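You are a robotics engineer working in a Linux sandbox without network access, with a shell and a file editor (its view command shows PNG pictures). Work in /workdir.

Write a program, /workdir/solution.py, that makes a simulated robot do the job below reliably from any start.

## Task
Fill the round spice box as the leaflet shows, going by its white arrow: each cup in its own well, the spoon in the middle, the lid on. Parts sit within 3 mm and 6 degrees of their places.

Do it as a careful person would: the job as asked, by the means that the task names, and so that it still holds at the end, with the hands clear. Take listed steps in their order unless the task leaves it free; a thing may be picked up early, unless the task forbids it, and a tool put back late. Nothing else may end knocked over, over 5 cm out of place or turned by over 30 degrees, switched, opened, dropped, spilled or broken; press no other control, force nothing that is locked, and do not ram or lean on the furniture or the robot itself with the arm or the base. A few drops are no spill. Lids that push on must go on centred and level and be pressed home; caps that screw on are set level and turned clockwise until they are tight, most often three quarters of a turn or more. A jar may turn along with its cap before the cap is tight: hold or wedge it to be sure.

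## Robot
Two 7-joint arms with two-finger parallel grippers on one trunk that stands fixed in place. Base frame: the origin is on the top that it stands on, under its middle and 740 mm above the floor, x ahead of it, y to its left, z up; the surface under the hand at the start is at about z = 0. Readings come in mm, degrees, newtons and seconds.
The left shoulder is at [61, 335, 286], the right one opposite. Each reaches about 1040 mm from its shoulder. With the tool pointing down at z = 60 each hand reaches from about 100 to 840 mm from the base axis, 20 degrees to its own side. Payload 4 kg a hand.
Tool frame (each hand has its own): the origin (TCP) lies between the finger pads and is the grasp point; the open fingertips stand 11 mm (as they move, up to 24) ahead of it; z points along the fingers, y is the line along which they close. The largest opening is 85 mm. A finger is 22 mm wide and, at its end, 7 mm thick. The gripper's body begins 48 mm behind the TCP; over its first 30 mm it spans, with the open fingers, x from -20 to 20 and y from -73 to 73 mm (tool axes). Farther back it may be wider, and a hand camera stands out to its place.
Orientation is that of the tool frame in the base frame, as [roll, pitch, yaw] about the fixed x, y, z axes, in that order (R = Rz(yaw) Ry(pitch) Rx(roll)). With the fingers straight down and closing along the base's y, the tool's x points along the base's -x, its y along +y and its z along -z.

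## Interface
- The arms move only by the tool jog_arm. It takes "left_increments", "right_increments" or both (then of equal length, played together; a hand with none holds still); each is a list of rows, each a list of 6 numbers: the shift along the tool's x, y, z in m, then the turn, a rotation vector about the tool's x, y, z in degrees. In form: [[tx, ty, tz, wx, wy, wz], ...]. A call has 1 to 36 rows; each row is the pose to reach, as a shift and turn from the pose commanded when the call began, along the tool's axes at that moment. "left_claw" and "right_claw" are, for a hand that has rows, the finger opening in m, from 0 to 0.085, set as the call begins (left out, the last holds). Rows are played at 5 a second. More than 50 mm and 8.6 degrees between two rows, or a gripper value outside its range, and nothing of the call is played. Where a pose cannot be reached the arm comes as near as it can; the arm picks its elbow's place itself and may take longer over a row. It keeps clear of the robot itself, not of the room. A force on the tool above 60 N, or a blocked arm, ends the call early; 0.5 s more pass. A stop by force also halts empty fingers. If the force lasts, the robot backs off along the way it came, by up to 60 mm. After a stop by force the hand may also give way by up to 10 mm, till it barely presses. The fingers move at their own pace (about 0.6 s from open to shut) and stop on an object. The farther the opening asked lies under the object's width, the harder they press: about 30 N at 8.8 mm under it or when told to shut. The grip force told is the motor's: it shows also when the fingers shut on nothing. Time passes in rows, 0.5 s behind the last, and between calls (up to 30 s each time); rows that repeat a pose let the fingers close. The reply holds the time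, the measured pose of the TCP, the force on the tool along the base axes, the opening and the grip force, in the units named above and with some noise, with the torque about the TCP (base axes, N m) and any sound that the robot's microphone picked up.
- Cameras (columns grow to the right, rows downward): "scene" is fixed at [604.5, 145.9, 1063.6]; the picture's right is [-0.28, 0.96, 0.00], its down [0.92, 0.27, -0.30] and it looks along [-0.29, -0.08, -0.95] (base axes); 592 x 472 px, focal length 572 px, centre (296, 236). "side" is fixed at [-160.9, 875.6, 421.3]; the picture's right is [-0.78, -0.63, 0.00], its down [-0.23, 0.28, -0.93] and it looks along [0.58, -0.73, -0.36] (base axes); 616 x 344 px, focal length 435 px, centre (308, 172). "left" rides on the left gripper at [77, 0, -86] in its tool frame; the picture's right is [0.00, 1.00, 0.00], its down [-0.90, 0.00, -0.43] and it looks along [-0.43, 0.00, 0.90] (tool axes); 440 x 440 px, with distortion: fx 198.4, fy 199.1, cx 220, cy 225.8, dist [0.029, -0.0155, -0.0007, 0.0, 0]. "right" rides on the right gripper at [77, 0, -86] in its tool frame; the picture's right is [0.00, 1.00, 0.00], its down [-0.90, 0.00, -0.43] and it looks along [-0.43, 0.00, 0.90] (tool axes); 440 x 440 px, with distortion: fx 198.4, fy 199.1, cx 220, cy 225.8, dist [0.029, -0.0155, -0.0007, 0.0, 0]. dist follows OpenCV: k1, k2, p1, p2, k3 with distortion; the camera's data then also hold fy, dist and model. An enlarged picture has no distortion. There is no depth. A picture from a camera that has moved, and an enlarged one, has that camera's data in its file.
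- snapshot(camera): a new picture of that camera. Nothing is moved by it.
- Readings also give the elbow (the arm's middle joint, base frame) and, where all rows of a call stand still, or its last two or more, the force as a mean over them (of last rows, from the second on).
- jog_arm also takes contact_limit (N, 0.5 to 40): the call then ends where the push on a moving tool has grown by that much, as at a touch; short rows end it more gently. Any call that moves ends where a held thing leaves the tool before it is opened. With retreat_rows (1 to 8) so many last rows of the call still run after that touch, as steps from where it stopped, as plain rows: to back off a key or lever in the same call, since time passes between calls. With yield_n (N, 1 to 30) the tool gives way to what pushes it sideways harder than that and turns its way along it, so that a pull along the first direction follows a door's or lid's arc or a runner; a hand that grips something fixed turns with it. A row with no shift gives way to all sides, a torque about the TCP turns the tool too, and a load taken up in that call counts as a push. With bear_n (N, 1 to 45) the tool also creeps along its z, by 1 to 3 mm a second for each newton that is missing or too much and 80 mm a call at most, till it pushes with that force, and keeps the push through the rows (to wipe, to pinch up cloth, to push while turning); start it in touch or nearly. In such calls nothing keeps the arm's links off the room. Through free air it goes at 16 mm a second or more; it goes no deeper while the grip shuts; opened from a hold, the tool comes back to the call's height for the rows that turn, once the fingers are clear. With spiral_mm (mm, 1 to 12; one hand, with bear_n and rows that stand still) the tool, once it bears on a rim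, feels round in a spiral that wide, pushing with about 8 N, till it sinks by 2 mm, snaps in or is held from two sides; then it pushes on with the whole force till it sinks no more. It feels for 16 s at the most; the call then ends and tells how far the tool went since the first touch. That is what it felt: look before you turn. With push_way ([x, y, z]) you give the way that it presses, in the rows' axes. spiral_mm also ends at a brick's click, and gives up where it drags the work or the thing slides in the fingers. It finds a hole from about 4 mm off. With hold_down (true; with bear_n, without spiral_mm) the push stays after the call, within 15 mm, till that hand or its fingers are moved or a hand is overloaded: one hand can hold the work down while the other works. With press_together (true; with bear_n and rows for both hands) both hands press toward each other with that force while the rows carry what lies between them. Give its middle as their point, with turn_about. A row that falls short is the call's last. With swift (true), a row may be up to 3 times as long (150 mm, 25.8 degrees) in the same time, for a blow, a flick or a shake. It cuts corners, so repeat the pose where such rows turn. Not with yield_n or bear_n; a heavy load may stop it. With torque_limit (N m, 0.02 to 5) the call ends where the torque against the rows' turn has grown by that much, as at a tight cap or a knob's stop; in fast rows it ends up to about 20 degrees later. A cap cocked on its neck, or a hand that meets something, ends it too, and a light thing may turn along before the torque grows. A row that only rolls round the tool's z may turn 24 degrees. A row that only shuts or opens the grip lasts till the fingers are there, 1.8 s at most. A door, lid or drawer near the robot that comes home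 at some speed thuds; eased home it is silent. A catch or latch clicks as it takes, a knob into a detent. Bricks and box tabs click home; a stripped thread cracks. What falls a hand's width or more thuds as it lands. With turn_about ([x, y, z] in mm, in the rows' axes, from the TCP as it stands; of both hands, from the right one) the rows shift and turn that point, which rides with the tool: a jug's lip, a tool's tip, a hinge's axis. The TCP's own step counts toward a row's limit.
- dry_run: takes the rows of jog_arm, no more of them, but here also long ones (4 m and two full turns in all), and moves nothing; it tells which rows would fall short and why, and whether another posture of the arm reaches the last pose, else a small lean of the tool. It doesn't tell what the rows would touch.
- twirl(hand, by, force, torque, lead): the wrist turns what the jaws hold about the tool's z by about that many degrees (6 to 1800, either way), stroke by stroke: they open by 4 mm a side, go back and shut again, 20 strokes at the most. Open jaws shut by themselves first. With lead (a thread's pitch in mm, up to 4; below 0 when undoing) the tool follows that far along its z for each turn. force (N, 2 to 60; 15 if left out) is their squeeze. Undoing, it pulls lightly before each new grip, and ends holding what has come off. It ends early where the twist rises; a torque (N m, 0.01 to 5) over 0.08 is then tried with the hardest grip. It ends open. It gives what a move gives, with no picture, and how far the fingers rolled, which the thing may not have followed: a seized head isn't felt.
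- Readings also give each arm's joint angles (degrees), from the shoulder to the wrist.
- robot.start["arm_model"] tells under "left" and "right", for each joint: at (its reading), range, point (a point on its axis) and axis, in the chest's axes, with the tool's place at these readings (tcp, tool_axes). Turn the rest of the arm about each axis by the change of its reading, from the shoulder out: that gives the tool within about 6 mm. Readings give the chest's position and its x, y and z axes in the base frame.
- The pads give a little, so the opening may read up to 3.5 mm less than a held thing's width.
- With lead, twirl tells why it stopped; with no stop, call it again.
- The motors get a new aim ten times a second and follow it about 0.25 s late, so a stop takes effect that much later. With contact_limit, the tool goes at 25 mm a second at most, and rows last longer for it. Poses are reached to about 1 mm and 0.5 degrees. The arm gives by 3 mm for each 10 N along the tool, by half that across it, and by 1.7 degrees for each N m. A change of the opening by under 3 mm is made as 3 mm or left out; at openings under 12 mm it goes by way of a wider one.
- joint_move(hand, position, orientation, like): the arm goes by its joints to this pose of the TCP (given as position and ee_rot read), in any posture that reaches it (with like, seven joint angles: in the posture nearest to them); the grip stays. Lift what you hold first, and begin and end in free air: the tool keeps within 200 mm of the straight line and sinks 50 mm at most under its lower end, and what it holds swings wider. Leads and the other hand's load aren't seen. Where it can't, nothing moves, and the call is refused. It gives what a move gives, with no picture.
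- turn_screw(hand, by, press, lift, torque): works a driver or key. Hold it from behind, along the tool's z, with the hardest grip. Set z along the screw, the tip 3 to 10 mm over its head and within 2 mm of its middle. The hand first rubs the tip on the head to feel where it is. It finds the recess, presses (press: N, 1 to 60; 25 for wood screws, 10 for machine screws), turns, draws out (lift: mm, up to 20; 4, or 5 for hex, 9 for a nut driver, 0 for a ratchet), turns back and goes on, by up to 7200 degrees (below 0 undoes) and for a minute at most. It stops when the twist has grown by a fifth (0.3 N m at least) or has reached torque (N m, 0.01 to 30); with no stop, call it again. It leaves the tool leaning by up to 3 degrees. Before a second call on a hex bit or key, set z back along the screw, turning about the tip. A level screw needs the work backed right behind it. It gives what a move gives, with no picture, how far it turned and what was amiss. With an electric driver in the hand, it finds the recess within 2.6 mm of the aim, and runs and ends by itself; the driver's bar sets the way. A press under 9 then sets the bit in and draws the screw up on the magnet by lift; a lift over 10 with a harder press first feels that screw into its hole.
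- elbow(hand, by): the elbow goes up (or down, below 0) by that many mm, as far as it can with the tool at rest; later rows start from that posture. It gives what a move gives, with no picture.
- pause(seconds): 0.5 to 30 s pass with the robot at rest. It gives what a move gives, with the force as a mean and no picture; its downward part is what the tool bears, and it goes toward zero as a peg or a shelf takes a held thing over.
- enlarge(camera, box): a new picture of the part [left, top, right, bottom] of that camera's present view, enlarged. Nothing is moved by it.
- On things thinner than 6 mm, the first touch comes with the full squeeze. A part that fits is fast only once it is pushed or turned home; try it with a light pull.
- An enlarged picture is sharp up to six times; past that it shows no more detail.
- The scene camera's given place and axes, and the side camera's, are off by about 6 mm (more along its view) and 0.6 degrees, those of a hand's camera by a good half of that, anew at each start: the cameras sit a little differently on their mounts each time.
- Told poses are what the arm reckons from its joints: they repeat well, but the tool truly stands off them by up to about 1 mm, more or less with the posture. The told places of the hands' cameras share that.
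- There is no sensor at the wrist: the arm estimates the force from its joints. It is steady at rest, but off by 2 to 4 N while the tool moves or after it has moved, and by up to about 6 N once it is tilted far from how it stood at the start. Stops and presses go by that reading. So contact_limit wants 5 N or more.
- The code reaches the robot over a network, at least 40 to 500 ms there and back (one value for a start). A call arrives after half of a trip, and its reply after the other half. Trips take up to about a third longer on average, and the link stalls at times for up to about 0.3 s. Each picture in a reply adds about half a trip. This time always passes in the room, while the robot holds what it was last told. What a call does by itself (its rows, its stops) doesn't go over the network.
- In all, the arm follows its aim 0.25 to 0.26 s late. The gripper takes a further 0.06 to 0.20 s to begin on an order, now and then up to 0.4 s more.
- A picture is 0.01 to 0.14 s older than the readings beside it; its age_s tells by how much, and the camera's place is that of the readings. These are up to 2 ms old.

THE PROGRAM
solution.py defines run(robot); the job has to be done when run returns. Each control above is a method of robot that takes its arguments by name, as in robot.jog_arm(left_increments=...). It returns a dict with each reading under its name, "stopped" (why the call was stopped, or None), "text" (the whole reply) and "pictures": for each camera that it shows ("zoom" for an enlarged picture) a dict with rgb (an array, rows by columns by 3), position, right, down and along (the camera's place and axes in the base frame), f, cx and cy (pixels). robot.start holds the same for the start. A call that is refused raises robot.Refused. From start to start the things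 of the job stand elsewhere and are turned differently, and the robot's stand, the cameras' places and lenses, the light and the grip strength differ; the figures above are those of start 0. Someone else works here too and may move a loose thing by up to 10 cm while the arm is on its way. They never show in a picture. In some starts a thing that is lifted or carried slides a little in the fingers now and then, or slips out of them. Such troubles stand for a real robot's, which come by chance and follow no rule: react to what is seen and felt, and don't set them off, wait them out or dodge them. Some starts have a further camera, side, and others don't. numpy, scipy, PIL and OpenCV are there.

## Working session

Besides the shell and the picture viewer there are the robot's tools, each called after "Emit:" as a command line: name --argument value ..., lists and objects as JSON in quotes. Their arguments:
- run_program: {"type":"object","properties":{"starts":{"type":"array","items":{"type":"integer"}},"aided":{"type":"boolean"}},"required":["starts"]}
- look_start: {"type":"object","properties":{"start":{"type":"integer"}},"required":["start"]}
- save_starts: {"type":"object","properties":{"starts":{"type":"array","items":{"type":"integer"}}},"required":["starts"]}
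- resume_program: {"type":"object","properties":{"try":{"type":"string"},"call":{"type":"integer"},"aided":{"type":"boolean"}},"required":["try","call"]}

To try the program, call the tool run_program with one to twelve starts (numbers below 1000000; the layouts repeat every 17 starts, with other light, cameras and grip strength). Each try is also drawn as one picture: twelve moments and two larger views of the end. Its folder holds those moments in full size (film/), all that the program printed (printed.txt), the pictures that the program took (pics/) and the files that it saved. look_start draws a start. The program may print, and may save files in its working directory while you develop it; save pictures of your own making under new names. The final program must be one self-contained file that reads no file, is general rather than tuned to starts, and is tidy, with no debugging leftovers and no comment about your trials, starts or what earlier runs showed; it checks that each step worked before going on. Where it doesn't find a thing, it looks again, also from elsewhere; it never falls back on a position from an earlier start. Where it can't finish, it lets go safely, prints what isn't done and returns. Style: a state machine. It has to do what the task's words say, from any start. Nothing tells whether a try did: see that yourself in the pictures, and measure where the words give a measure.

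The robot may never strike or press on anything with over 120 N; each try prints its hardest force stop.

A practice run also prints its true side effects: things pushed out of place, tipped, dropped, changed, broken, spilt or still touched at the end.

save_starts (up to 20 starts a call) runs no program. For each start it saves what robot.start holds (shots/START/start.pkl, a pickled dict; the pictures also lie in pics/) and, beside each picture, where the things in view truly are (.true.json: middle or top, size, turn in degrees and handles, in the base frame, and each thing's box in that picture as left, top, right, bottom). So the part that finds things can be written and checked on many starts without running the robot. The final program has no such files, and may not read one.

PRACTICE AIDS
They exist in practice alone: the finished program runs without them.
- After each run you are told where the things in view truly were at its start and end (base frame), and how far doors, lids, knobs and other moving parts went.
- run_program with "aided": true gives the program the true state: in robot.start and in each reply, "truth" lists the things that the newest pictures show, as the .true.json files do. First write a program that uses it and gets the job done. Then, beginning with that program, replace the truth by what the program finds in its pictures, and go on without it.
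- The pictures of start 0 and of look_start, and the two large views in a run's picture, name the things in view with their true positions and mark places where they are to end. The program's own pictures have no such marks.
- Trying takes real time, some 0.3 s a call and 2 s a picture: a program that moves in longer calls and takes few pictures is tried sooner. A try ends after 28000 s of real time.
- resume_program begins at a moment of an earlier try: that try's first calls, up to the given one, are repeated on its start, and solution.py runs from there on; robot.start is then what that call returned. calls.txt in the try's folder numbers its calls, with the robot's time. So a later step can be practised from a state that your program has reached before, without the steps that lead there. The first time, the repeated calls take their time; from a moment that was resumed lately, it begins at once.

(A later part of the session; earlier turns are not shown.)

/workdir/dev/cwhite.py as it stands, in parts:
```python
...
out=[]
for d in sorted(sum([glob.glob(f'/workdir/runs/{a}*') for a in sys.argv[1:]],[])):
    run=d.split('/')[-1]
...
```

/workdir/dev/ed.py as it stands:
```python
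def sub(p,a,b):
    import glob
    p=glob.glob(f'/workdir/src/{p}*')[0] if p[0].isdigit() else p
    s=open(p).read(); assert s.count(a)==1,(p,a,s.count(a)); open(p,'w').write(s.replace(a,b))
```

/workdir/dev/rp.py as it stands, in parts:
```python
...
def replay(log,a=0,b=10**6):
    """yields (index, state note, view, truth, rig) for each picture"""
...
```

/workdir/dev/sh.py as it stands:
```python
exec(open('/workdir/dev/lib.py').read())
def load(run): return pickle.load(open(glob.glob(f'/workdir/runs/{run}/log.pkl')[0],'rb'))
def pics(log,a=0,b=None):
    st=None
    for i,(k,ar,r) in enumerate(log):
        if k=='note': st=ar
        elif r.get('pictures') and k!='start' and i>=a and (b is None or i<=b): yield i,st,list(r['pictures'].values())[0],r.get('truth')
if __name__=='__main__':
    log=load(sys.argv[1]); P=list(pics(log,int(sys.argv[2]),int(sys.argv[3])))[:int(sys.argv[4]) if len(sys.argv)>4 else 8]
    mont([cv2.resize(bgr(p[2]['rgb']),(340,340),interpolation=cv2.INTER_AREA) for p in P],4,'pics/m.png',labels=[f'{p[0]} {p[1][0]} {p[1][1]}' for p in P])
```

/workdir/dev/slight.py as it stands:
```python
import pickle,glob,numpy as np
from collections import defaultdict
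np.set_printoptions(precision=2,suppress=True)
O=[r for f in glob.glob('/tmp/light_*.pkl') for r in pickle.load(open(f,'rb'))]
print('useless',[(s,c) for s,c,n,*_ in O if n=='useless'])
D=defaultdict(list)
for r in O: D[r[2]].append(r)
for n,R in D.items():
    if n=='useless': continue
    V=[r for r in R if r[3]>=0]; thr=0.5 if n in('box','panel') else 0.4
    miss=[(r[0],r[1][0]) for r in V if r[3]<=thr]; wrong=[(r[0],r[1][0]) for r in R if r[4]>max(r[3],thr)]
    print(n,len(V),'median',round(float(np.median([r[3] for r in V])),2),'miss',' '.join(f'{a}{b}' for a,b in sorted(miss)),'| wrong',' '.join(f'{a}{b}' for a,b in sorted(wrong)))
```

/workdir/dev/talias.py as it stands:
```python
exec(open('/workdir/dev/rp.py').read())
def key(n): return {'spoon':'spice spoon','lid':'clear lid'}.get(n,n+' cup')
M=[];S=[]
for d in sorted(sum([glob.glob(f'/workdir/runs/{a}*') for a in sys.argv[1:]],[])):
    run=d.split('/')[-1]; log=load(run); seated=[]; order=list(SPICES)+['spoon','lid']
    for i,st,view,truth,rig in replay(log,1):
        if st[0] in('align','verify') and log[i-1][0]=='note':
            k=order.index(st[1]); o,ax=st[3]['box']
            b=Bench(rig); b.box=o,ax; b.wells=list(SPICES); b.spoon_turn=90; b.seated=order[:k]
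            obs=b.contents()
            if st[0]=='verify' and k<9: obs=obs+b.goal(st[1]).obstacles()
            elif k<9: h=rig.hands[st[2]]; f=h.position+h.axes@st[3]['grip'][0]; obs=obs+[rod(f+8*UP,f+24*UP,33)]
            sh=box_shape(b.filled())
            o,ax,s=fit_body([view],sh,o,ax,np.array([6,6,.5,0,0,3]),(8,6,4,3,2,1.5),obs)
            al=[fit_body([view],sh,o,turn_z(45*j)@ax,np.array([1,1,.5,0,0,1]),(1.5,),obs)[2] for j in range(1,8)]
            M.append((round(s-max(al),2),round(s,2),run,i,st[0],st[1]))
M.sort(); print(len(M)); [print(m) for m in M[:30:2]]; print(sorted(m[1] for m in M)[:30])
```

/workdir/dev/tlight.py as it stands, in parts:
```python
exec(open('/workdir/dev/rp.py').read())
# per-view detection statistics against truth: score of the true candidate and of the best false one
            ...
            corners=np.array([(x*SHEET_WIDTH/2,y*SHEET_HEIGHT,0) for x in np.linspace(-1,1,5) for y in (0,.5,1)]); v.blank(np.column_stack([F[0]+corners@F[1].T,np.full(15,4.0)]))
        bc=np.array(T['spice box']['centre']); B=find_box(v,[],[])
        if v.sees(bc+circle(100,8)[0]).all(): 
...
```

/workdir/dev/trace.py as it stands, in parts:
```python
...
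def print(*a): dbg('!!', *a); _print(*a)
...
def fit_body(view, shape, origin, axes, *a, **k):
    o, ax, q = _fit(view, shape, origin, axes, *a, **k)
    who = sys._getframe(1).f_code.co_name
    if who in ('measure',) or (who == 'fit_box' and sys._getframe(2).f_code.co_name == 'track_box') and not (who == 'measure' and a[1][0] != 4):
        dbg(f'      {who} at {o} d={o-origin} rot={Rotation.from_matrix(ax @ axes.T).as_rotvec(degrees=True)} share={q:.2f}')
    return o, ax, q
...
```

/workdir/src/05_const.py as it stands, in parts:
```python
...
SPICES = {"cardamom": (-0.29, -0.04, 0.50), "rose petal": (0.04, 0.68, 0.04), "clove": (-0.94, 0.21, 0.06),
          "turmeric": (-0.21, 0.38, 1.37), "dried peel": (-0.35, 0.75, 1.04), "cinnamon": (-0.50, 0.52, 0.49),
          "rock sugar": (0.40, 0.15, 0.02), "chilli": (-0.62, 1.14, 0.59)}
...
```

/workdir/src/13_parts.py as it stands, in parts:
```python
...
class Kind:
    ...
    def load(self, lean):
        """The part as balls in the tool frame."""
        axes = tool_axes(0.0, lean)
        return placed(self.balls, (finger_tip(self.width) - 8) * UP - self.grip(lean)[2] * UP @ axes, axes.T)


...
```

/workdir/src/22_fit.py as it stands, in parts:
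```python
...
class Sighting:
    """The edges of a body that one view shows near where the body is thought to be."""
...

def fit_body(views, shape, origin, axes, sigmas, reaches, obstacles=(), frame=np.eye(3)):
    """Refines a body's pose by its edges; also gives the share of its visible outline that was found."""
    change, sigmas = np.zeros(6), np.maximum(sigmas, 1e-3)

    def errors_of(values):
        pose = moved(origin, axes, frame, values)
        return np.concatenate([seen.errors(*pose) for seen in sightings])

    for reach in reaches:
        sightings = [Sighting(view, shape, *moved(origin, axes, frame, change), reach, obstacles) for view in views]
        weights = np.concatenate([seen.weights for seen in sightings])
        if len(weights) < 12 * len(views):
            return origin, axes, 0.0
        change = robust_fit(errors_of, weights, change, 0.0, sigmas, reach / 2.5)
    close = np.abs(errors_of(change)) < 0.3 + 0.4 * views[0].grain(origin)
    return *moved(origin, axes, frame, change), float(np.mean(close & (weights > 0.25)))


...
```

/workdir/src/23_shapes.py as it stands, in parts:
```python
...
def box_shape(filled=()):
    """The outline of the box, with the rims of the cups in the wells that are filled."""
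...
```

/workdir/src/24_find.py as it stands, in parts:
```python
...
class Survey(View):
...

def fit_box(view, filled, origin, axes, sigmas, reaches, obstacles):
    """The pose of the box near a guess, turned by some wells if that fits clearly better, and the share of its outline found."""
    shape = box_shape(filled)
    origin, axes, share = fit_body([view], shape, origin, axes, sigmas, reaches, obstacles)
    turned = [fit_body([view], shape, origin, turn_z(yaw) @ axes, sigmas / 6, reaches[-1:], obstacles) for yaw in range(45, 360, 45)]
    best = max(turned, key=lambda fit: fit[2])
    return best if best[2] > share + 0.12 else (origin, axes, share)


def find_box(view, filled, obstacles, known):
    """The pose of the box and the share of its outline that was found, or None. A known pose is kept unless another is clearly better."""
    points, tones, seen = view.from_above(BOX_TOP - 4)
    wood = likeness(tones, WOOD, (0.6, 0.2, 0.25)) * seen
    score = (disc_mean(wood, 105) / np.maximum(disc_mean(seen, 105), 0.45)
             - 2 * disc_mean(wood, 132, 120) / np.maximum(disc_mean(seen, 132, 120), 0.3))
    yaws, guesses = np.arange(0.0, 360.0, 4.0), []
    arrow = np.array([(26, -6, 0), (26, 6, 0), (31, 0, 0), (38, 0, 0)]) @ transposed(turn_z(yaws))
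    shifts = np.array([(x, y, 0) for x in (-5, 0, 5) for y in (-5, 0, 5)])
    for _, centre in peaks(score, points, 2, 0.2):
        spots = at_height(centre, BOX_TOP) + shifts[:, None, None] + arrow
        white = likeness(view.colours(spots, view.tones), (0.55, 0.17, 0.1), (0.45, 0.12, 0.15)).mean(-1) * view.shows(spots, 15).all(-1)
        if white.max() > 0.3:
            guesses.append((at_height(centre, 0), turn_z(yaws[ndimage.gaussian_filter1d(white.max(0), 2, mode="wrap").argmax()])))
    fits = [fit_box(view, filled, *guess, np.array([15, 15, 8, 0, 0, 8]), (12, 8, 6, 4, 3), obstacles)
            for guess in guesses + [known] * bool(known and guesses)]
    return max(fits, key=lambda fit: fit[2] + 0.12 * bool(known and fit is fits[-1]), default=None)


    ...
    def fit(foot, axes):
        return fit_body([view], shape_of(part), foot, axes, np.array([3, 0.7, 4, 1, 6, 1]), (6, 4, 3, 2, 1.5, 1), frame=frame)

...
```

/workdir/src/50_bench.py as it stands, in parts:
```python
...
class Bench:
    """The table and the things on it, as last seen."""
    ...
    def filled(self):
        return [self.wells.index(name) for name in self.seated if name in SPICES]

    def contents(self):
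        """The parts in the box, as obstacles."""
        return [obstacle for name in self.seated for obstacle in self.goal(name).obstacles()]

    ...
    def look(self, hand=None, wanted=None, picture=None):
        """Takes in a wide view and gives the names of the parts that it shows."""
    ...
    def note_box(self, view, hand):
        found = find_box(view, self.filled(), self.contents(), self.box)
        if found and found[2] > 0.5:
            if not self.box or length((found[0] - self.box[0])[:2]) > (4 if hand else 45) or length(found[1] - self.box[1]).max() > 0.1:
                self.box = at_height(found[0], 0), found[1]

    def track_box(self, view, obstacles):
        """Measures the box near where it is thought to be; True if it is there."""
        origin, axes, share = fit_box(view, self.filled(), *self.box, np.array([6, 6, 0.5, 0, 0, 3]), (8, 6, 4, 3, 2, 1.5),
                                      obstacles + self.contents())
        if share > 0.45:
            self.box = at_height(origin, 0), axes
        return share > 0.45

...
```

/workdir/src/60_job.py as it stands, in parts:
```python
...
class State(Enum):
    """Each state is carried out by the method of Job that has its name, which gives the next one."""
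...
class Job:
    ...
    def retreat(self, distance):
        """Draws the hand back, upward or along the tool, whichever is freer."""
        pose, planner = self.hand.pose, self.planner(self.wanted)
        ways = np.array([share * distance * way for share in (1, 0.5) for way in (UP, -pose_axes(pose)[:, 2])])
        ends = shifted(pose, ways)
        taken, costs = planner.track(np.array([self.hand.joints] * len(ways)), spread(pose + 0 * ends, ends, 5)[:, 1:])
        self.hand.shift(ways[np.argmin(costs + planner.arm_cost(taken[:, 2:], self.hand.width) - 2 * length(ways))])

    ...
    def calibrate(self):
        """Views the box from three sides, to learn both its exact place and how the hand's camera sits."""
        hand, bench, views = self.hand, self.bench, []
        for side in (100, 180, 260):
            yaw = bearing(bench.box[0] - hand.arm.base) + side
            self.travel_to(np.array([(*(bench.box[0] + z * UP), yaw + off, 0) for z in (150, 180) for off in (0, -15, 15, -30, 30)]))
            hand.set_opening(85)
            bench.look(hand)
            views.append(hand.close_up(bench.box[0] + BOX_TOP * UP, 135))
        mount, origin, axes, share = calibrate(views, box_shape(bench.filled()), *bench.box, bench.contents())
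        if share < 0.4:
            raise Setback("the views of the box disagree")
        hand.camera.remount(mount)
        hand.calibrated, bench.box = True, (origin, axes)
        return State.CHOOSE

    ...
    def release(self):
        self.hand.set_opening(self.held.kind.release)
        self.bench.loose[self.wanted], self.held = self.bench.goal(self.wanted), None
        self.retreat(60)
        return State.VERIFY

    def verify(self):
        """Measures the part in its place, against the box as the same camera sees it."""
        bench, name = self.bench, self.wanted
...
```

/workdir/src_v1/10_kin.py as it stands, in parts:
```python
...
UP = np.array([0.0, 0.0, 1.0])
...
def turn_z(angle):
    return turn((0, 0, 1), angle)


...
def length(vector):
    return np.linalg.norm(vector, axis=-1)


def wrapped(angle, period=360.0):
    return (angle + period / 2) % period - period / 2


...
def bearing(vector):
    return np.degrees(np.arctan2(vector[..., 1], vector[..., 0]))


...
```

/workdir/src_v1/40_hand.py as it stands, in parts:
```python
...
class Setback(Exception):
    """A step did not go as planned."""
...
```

```bash
cd /workdir; export OMP_NUM_THREADS=1; python3 - <<'E'
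exec(open('dev/ed.py').read())
sub('dev/trace.py',"""    if who in ('measure',) or (who == 'fit_box' and sys._getframe(2).f_code.co_name == 'track_box') and not (who == 'measure' and a[1][0] != 4):""","""    if (who == 'measure' and a[1][0] == 4) or (who == 'fit_box' and sys._getframe(2).f_code.co_name == 'track_box'):""")
E
cat > dev/tbox.py <<'E'
exec(open('/workdir/dev/rp.py').read())
n=0
for d in sorted(sum([glob.glob(f'/workdir/runs/{a}*') for a in sys.argv[1:]],[])):
    run=d.split('/')[-1]; log=load(run); order=list(SPICES)+['spoon','lid']; T=None
    for i,st,view,truth,rig in replay(log,1):
        bx=[t for t in truth if t['name']=='spice box']
        if bx: T=np.array(bx[0]['centre'])-10*UP,turn_z(bx[0]['yaw']-90)
        if isinstance(view,Survey) and view.useful and st[1] in order and T:
            b=Bench(rig); b.box=T; b.wells=list(SPICES); b.spoon_turn=90; b.seated=order[:order.index(st[1])]
            for known in (T,None):
                f=find_box(view,b.filled(),b.contents(),known); n+=1
                if f and f[2]>0.4 and (length((f[0]-T[0])[:2])>(4 if view.blocking else 15) or length(f[1]-T[1]).max()>0.1):
                    print(run,i,st[:2],'known' if known else 'blind',f[0]-T[0],round(wrapped(bearing(f[1][:,0])-bearing(T[1][:,0]))),round(f[2],2),len(Sighting(view,box_shape(b.filled()),*f[:2],3,b.contents()).weights))
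print(n)
E
python3 dev/tbox.py 023 & python3 dev/tbox.py 022 021_start217; wait; cat dev/tlight.py | head -30
```

```text
023_start308 275 ('inspect', 'spoon') known [42.51 33.43  1.94] -63 0.57 14
023_start308 275 ('inspect', 'spoon') blind [42.51 33.43  1.94] -63 0.57 14
023_start308 310 ('calibrate', 'lid') known [ 3.63 -1.99 -2.84] 0 0.93 311
023_start308 310 ('calibrate', 'lid') blind [ 3.62 -1.99 -2.83] 0 0.93 311
023_start308 314 ('calibrate', 'lid') known [ 3.88  2.19 -2.78] 0 0.92 313
023_start308 314 ('calibrate', 'lid') blind [ 3.88  2.19 -2.79] 0 0.91 313
023_start309 339 ('inspect', 'lid') blind [ 0.26 -5.3  -0.03] -6 0.59 116
023_start310 10 ('calibrate', 'cardamom') known [-4.8   1.5  -6.32] 0 0.96 442
023_start310 10 ('calibrate', 'cardamom') blind [-4.8   1.5  -6.33] 0 0.96 442
023_start310 14 ('calibrate', 'cardamom') known [-2.38 -3.87 -6.23] 0 0.98 442
023_start310 14 ('calibrate', 'cardamom') blind [-2.38 -3.88 -6.24] 0 0.98 442
023_start310 18 ('calibrate', 'cardamom') known [ 3.77  2.14 -6.48] 0 0.93 442
023_start310 18 ('calibrate', 'cardamom') blind [ 3.77  2.13 -6.48] 0 0.93 442
023_start311 12 ('calibrate', 'cardamom') known [5.6  2.93 4.12] 1 0.96 442
023_start311 12 ('calibrate', 'cardamom') blind [5.6  2.92 4.12] 1 0.96 442
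023_start311 16 ('calibrate', 'cardamom') known [-1.98  5.62  4.24] 1 0.97 442
023_start311 16 ('calibrate', 'cardamom') blind [-1.98  5.62  4.23] 1 0.97 442
023_start311 20 ('calibrate', 'cardamom') known [-1.92 -6.45  3.9 ] 1 0.94 442
023_start311 20 ('calibrate', 'cardamom') blind [-1.92 -6.45  3.91] 1 0.94 442
023_start311 306 ('inspect', 'lid') known [-1.46  3.9  -1.75] 1 1.0 41
023_start312 12 ('calibrate', 'cardamom') known [-1.8  -4.59 -1.9 ] 0 0.92 442
023_start312 12 ('calibrate', 'cardamom') blind [-1.8  -4.59 -1.9 ] 0 0.92 442
023_start312 16 ('calibrate', 'cardamom') known [ 3.74 -1.78 -1.85] 0 0.96 442
023_start312 16 ('calibrate', 'cardamom') blind [ 3.74 -1.77 -1.85] 0 0.96 442
023_start312 20 ('calibrate', 'cardamom') known [-2.95  4.44 -1.6 ] 0 0.93 442
023_start312 20 ('calibrate', 'cardamom') blind [-2.94  4.44 -1.6 ] 0 0.93 442
023_start313 278 ('inspect', 'spoon') known [ 0.67 -4.4  -1.24] 0 0.65 18
023_start314 10 ('calibrate', 'cardamom') known [2.22 4.96 7.45] 0 0.92 442
023_start314 10 ('calibrate', 'cardamom') blind [2.22 4.96 7.45] 0 0.91 442
023_start314 14 ('calibrate', 'cardamom') known [-3.22  4.11  7.18] 0 0.96 442
023_start314 14 ('calibrate', 'cardamom') blind [-3.22  4.12  7.19] 0 0.96 442
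023_start314 18 ('calibrate', 'cardamom') known [-0.06 -5.22  7.6 ] 0 0.92 442
023_start314 18 ('calibrate', 'cardamom') blind [-0.06 -5.23  7.6 ] 0 0.91 442
023_start315 10 ('calibrate', 'cardamom') known [ 4.71 -1.77  6.06] 0 0.97 442
023_start315 10 ('calibrate', 'cardamom') blind [ 4.72 -1.77  6.06] 0 0.97 442
023_start315 14 ('calibrate', 'cardamom') known [2.85 5.94 5.73] 0 0.99 442
023_start315 14 ('calibrate', 'cardamom') blind [2.85 5.94 5.74] 0 0.99 442
023_start315 18 ('calibrate', 'cardamom') known [-6.8  -0.56  5.93] 0 0.97 442
023_start315 18 ('calibrate', 'cardamom') blind [-6.8  -0.56  5.94] 0 0.96 442
023_start316 10 ('calibrate', 'cardamom') known [-3.34  3.43 -4.53] 0 0.92 442
023_start316 10 ('calibrate', 'cardamom') blind [-3.34  3.42 -4.53] 0 0.93 442
023_start316 18 ('calibrate', 'cardamom') known [ 4.89  2.22 -4.49] 0 0.95 442
023_start316 18 ('calibrate', 'cardamom') blind [ 4.9   2.21 -4.49] 0 0.95 442
308
021_start217 153 ('scan', 'clove') known [-1.68 -4.84 -0.91] 0 0.81 389
021_start217 611 ('recover', 'spoon') known [-0.4   4.35 -0.4 ] 0 0.67 218
021_start217 681 ('carry', 'lid') blind [-7.28  6.82  0.82] 180 0.51 317
022_start300 12 ('calibrate', 'cardamom') known [4.38 4.34 4.75] 1 0.97 442
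022_start300 12 ('calibrate', 'cardamom') blind [4.39 4.34 4.75] 1 0.97 442
022_start300 16 ('calibrate', 'cardamom') known [-2.07  6.    4.66] 1 0.97 442
022_start300 16 ('calibrate', 'cardamom') blind [-2.06  6.    4.66] 1 0.97 442
022_start300 20 ('calibrate', 'cardamom') known [-2.33 -5.11  4.73] 1 0.93 442
022_start300 20 ('calibrate', 'cardamom') blind [-2.32 -5.12  4.73] 1 0.92 442
022_start300 124 ('inspect', 'turmeric') blind [ 8.43  2.89 -1.5 ] 7 0.52 72
022_start300 184 ('inspect', 'cinnamon') blind [-2.26 -3.78 -3.35] 6 0.46 184
022_start300 315 ('calibrate', 'lid') blind [-2.85  2.21 -4.69] -179 0.79 291
022_start300 319 ('calibrate', 'lid') known [ 1.18 -4.33 -4.07] 1 0.96 300
022_start300 319 ('calibrate', 'lid') blind [ 1.19 -4.34 -4.07] 1 0.96 299
022_start303 15 ('calibrate', 'cardamom') known [ 3.82 -1.3   4.86] 0 0.96 442
022_start303 15 ('calibrate', 'cardamom') blind [ 3.81 -1.3   4.86] 0 0.96 442
022_start303 116 ('calibrate', 'clove') known [-4.1  -3.26  0.52] 1 0.9 404
022_start303 116 ('calibrate', 'clove') blind [-4.1  -3.28  0.52] 1 0.9 404
022_start303 177 ('inspect', 'dried peel') blind [-2.02 -2.18  0.24] -89 0.67 148
022_start303 334 ('inspect', 'lid') known [-0.3  -4.92  1.68] -138 0.57 58
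022_start303 334 ('inspect', 'lid') blind [-0.64 -4.82  1.22] 177 0.53 64
022_start304 312 ('calibrate', 'lid') known [2.73 7.07 3.09] 0 0.92 306
022_start304 312 ('calibrate', 'lid') blind [2.73 7.07 3.09] 0 0.92 306
022_start304 316 ('calibrate', 'lid') known [-4.23  4.55  3.23] 0 0.93 306
022_start304 316 ('calibrate', 'lid') blind [-4.23  4.55  3.23] 0 0.93 306
022_start304 320 ('calibrate', 'lid') known [ 2.64 -5.78  3.35] 0 0.91 306
022_start304 320 ('calibrate', 'lid') blind [ 2.64 -5.78  3.35] 0 0.91 306
022_start305 10 ('calibrate', 'cardamom') known [-2.68  3.9  -5.41] 0 0.92 442
022_start305 10 ('calibrate', 'cardamom') blind [-2.68  3.9  -5.42] 0 0.93 442
022_start305 14 ('calibrate', 'cardamom') known [-4.87 -0.82 -5.16] 0 0.96 442
022_start305 14 ('calibrate', 'cardamom') blind [-4.87 -0.82 -5.16] 0 0.96 442
022_start305 98 ('recover', 'clove') known [-3.5  -5.88 -1.94] 0 0.91 88
022_start306 12 ('calibrate', 'cardamom') known [-5.06  0.01  1.29] 0 0.97 442
022_start306 12 ('calibrate', 'cardamom') blind [-5.06  0.01  1.29] 0 0.97 442
022_start306 16 ('calibrate', 'cardamom') known [-2.27 -4.42  1.29] 0 0.96 442
022_start306 16 ('calibrate', 'cardamom') blind [-2.27 -4.43  1.28] 0 0.97 442
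022_start306 20 ('calibrate', 'cardamom') known [4.31 1.66 1.37] 0 0.94 442
022_start306 20 ('calibrate', 'cardamom') blind [4.32 1.66 1.36] 0 0.93 442
022_start307 19 ('calibrate', 'cardamom') known [-4.85 -1.31 -0.49] 0 0.85 442
022_start307 19 ('calibrate', 'cardamom') blind [-4.85 -1.31 -0.49] 0 0.85 442
022_start307 321 ('calibrate', 'lid') known [ 4.01 -0.17 -5.71] 0 0.95 293
022_start307 321 ('calibrate', 'lid') blind [ 4.   -0.16 -5.71] 0 0.95 293
022_start307 325 ('calibrate', 'lid') known [ 1.12  4.1  -5.88] 1 0.91 202
022_start307 325 ('calibrate', 'lid') blind [ 1.12  4.09 -5.87] 1 0.93 200
022_start307 329 ('calibrate', 'lid') known [-5.32 -2.74 -5.15] 0 0.91 292
022_start307 329 ('calibrate', 'lid') blind [-5.33 -2.75 -5.17] 0 0.91 292
484
exec(open('/workdir/dev/rp.py').read())
# per-view detection statistics against truth: score of the true candidate and of the best false one
key=lambda n:{'spoon':'spice spoon','lid':'clear lid'}.get(n,n+' cup')
out=[]
for s in range(int(sys.argv[1]),int(sys.argv[2])):
    if not os.path.exists(f'shots/{s}'): continue
    d=start(s); T=truth(s); rig=Rig(Fake(d)); 
    for c in ('scene','left','right'):
        v=rig.survey(rig.hands.get(c),d['pictures'][c])
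        if not v.useful: out.append((s,c,'useless',0,0,None)); continue
        F=find_leaflet(v)
        if F and F[2]>0.45:
            o,ax,sh=fit_body([v],panel_shape,*F[:2],np.array([20,20,8,0,0,0]),(20,12,8,5,3,2),frame=F[1]); r=read_panel(v,*F[:2])
            if v.clear(o+circle(PANEL_RADIUS-5,12,centre=PANEL)[0]@ax.T).all() and sh>0.6 or r: out.append((s,c,'panel',float(r is not None and r[0]==list(SPICES) and r[1]==-90),float(r is not None and (r[0]!=list(SPICES) or r[1]!=-90)),None))
            corners=np.array([(x*SHEET_WIDTH/2,y*SHEET_HEIGHT,0) for x in np.linspace(-1,1,5) for y in (0,.5,1)]); v.blank(np.column_stack([F[0]+corners@F[1].T,np.full(15,4.0)]))
        bc=np.array(T['spice box']['centre']); B=find_box(v,[],[])
        if v.sees(bc+circle(100,8)[0]).all(): 
            ok=B and length((B[0]-bc)[:2])<30 and abs(wrapped(bearing(B[1][:,0])-T['spice box']['yaw']+90))>-1
            out.append((s,c,'box',B[2] if ok else 0,0 if ok or not B else B[2],None))
        names=list(SPICES)+['spoon','lid']; found=find_parts(v,names)
        for n in names:
            t=T.get(key(n))
            if not t: continue
            p=np.array(t['centre']); vis=bool(v.covers(at_height(p,0))) and (n!='lid' or v.sees(at_height(p,55)))
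            tr=max([sc for sc,q in found if q.name==n and length((q.foot-p)[:2])<30],default=0)
            fa=max([sc for sc,q in found if q.name==n and length((q.foot-p)[:2])>=30],default=0)
            tone=np.median(v.colours(at_height(p,p[2]+13)+circle(6,6)[0],v.tones),0)
            if vis or fa>LIKELY: out.append((s,c,n,tr if vis else -1,fa,tone))
pickle.dump(out,open(f'/tmp/light_{sys.argv[1]}.pkl','wb'))
```

```bash
cd /workdir; export OMP_NUM_THREADS=1; python3 - <<'E'
exec(open('dev/ed.py').read())
sub('22','obstacles=(), frame=np.eye(3)):\n    """Refines a body\'s pose by its edges; also gives the share of its visible outline that was found."""','obstacles=(), frame=np.eye(3), least=12):\n    """Refines a body\'s pose by its edges; also gives the share found of its visible outline, which needs `least` points."""')
sub('22','len(weights) < 12 * len(views)','len(weights) < least * len(views)')
sub('24','''def fit_box(view, filled, origin, axes, sigmas, reaches, obstacles):''','''def fit_box(view, filled, origin, axes, sigmas, reaches, obstacles, least):''')
sub('24','''sigmas, reaches, obstacles)
    turned = [fit_body([view], shape, origin, turn_z(yaw) @ axes, sigmas / 6, reaches[-1:], obstacles) for yaw in range(45, 360, 45)]
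    best = max(turned, key=lambda fit: fit[2])
    return best if best[2] > share + 0.12 else (origin, axes, share)
''','''sigmas, reaches, obstacles, least=least)
    best = max((fit_body([view], shape, origin, turn_z(yaw) @ axes, sigmas / 6, reaches[-1:], obstacles, least=least)
                for yaw in range(45, 360, 45)), key=lambda fit: fit[2])
    return best if share and best[2] > share + 0.12 else (origin, axes, share)
''')
sub('24','(12, 8, 6, 4, 3), obstacles)\n','(12, 8, 6, 4, 3), obstacles, 130)\n')
sub('50','obstacles + self.contents())\n','obstacles + self.contents(), 40)\n')
sub('50','(4 if hand else 45)','(7 if hand else 45)')
sub('60','''            bench.look(hand)
            if not bench.track_box(view, shadow):
                bench.look()
                return State.CARRY
''','''            self.retreat(60)
            bench.look()
            bench.look(hand)
            raise Setback("the box is not where it was")
''')
sub('dev/tlight.py','find_box(v,[],[])','find_box(v,[],[],None)')
sub('dev/talias.py',"M.append((round(s-max(al),2),round(s,2),run,i,st[0],st[1]))","M.append((len(Sighting(view,sh,o,ax,2,obs).weights),round(s-max(al),2),round(s,2),run,i,st[0],st[1]))")
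E
rm /tmp/light_*; (python3 dev/tlight.py 200 230; python3 dev/talias.py 022 | head -8) & python3 dev/tlight.py 230 260; python3 dev/talias.py 023 | head -8;  wait; python3 dev/slight.py
```

```text
163
(86, 0.11, 0.95, '022_start304', 240, 'align', 'rock sugar')
(106, 0.07, 0.92, '022_start300', 222, 'align', 'rock sugar')
(128, 0.08, 0.96, '022_start302', 205, 'align', 'rock sugar')
(152, 0.18, 0.87, '022_start307', 178, 'align', 'cinnamon')
(167, 0.08, 0.92, '022_start305', 281, 'align', 'spoon')
(170, 0.06, 0.92, '022_start303', 318, 'align', 'spoon')
(171, 0.13, 0.96, '022_start300', 293, 'align', 'spoon')
193
(100, -0.02, 0.98, '023_start312', 104, 'align', 'rose petal')
(131, 0.04, 0.97, '023_start312', 113, 'verify', 'rose petal')
(160, 0.11, 0.84, '023_start309', 185, 'align', 'cinnamon')
(162, -0.26, 0.63, '023_start310', 332, 'align', 'cinnamon')
(162, 0.14, 0.86, '023_start314', 134, 'align', 'turmeric')
(163, -0.26, 0.61, '023_start310', 278, 'align', 'cinnamon')
(164, -0.29, 0.61, '023_start310', 260, 'align', 'cinnamon')
useless []
box 105 median 0.95 miss  | wrong 
turmeric 114 median 0.83 miss 221s | wrong 
dried peel 165 median 0.85 miss 221s | wrong 
cinnamon 162 median 0.91 miss  | wrong 210r 218s 227l 232s 234s
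rock sugar 104 median 0.75 miss 252s | wrong 202r 211r 215s 218l 219r 224r 232r 236r 244l 245r 256l
chilli 156 median 0.83 miss 221s | wrong 
spoon 146 median 0.77 miss  | wrong 
lid 103 median 0.87 miss  | wrong 204l 211s 236s 258s
cardamom 117 median 0.88 miss  | wrong 
rose petal 57 median 0.88 miss  | wrong 
clove 124 median 0.9 miss 221s | wrong 
panel 57 median 1.0 miss  | wrong 
```

```bash
cd /workdir; export OMP_NUM_THREADS=1; python3 - <<'E'
import pickle,glob,numpy as np
O=[r for f in glob.glob('/tmp/light_*.pkl') for r in pickle.load(open(f,'rb'))]
print([(r[0],r[1][0],round(r[3],2),round(r[4],2)) for r in O if r[2]=='rock sugar' and (r[4]>max(r[3],.4) or 0<=r[3]<0.5)])
E
sed "s|^key=lambda|white_cup_shape=lambda eye: outline(*circle(RIM_RADIUS, 48, CUP_HEIGHT), (1, 1, 1), LINE)\nkey=lambda|; s|/tmp/light_|/tmp/old_|" dev/tlight.py > /tmp/tl.py; python3 /tmp/tl.py 200 230 & python3 /tmp/tl.py 230 260; wait; python3 - <<'E'
import pickle,glob,numpy as np
O=[r for f in glob.glob('/tmp/old_*.pkl') for r in pickle.load(open(f,'rb'))]
print([(r[0],r[1][0],round(r[3],2),round(r[4],2)) for r in O if r[2]=='rock sugar' and (r[4]>max(r[3],.4) or 0<=r[3]<0.5)])
E
```

```text
[(202, 'r', -1, 0.4), (211, 'r', -1, 0.57), (215, 's', -1, 0.42), (218, 'l', -1, 0.41), (219, 's', 0.48, 0), (219, 'r', -1, 0.45), (220, 's', 0.44, 0), (220, 'l', 0.47, 0), (221, 'l', 0.49, 0.46), (224, 'r', -1, 0.57), (232, 'r', -1, 0.42), (236, 'r', -1, 0.56), (244, 'l', -1, 0.45), (245, 'r', -1, 0.43), (252, 's', 0, 0.31), (256, 'l', -1, 0.43)]
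[(202, 'r', -1, 0.4), (207, 'r', -1, 0.56), (208, 'r', -1, 0.49), (209, 'r', -1, 0.52), (211, 'r', -1, 0.54), (214, 's', 0.49, 0), (215, 's', -1, 0.41), (219, 's', 0.35, 0), (219, 'r', -1, 0.52), (220, 's', 0.44, 0), (220, 'l', 0.47, 0), (221, 'l', 0.49, 0.46), (224, 'r', -1, 0.48), (226, 'l', -1, 0.61), (226, 'r', -1, 0.44), (232, 'r', -1, 0.43), (236, 'r', -1, 0.51), (241, 'r', -1, 0.45), (245, 'r', -1, 0.58), (252, 's', 0, 0.41), (253, 'r', -1, 0.58)]
```

```bash
cd /workdir; export OMP_NUM_THREADS=1; cat src/*.py dev/trace.py > solution.py; python3 -c "exec(open('solution.py').read())"; rm -f out.txt; cat > dev/chk.py <<'E'
import sys,glob,os,json
print(os.listdir(glob.glob('/workdir/runs/023_start310')[0]))
E
python3 dev/chk.py; tail -5 runs/023_start311/printed.txt | cut -c1-200
```

```text
['film', 'calls.txt', 'solution.py', 'printed.txt', 'out.txt', 'pics', 'log.pkl', 'film.png']
The box is filled and its lid is on.
```

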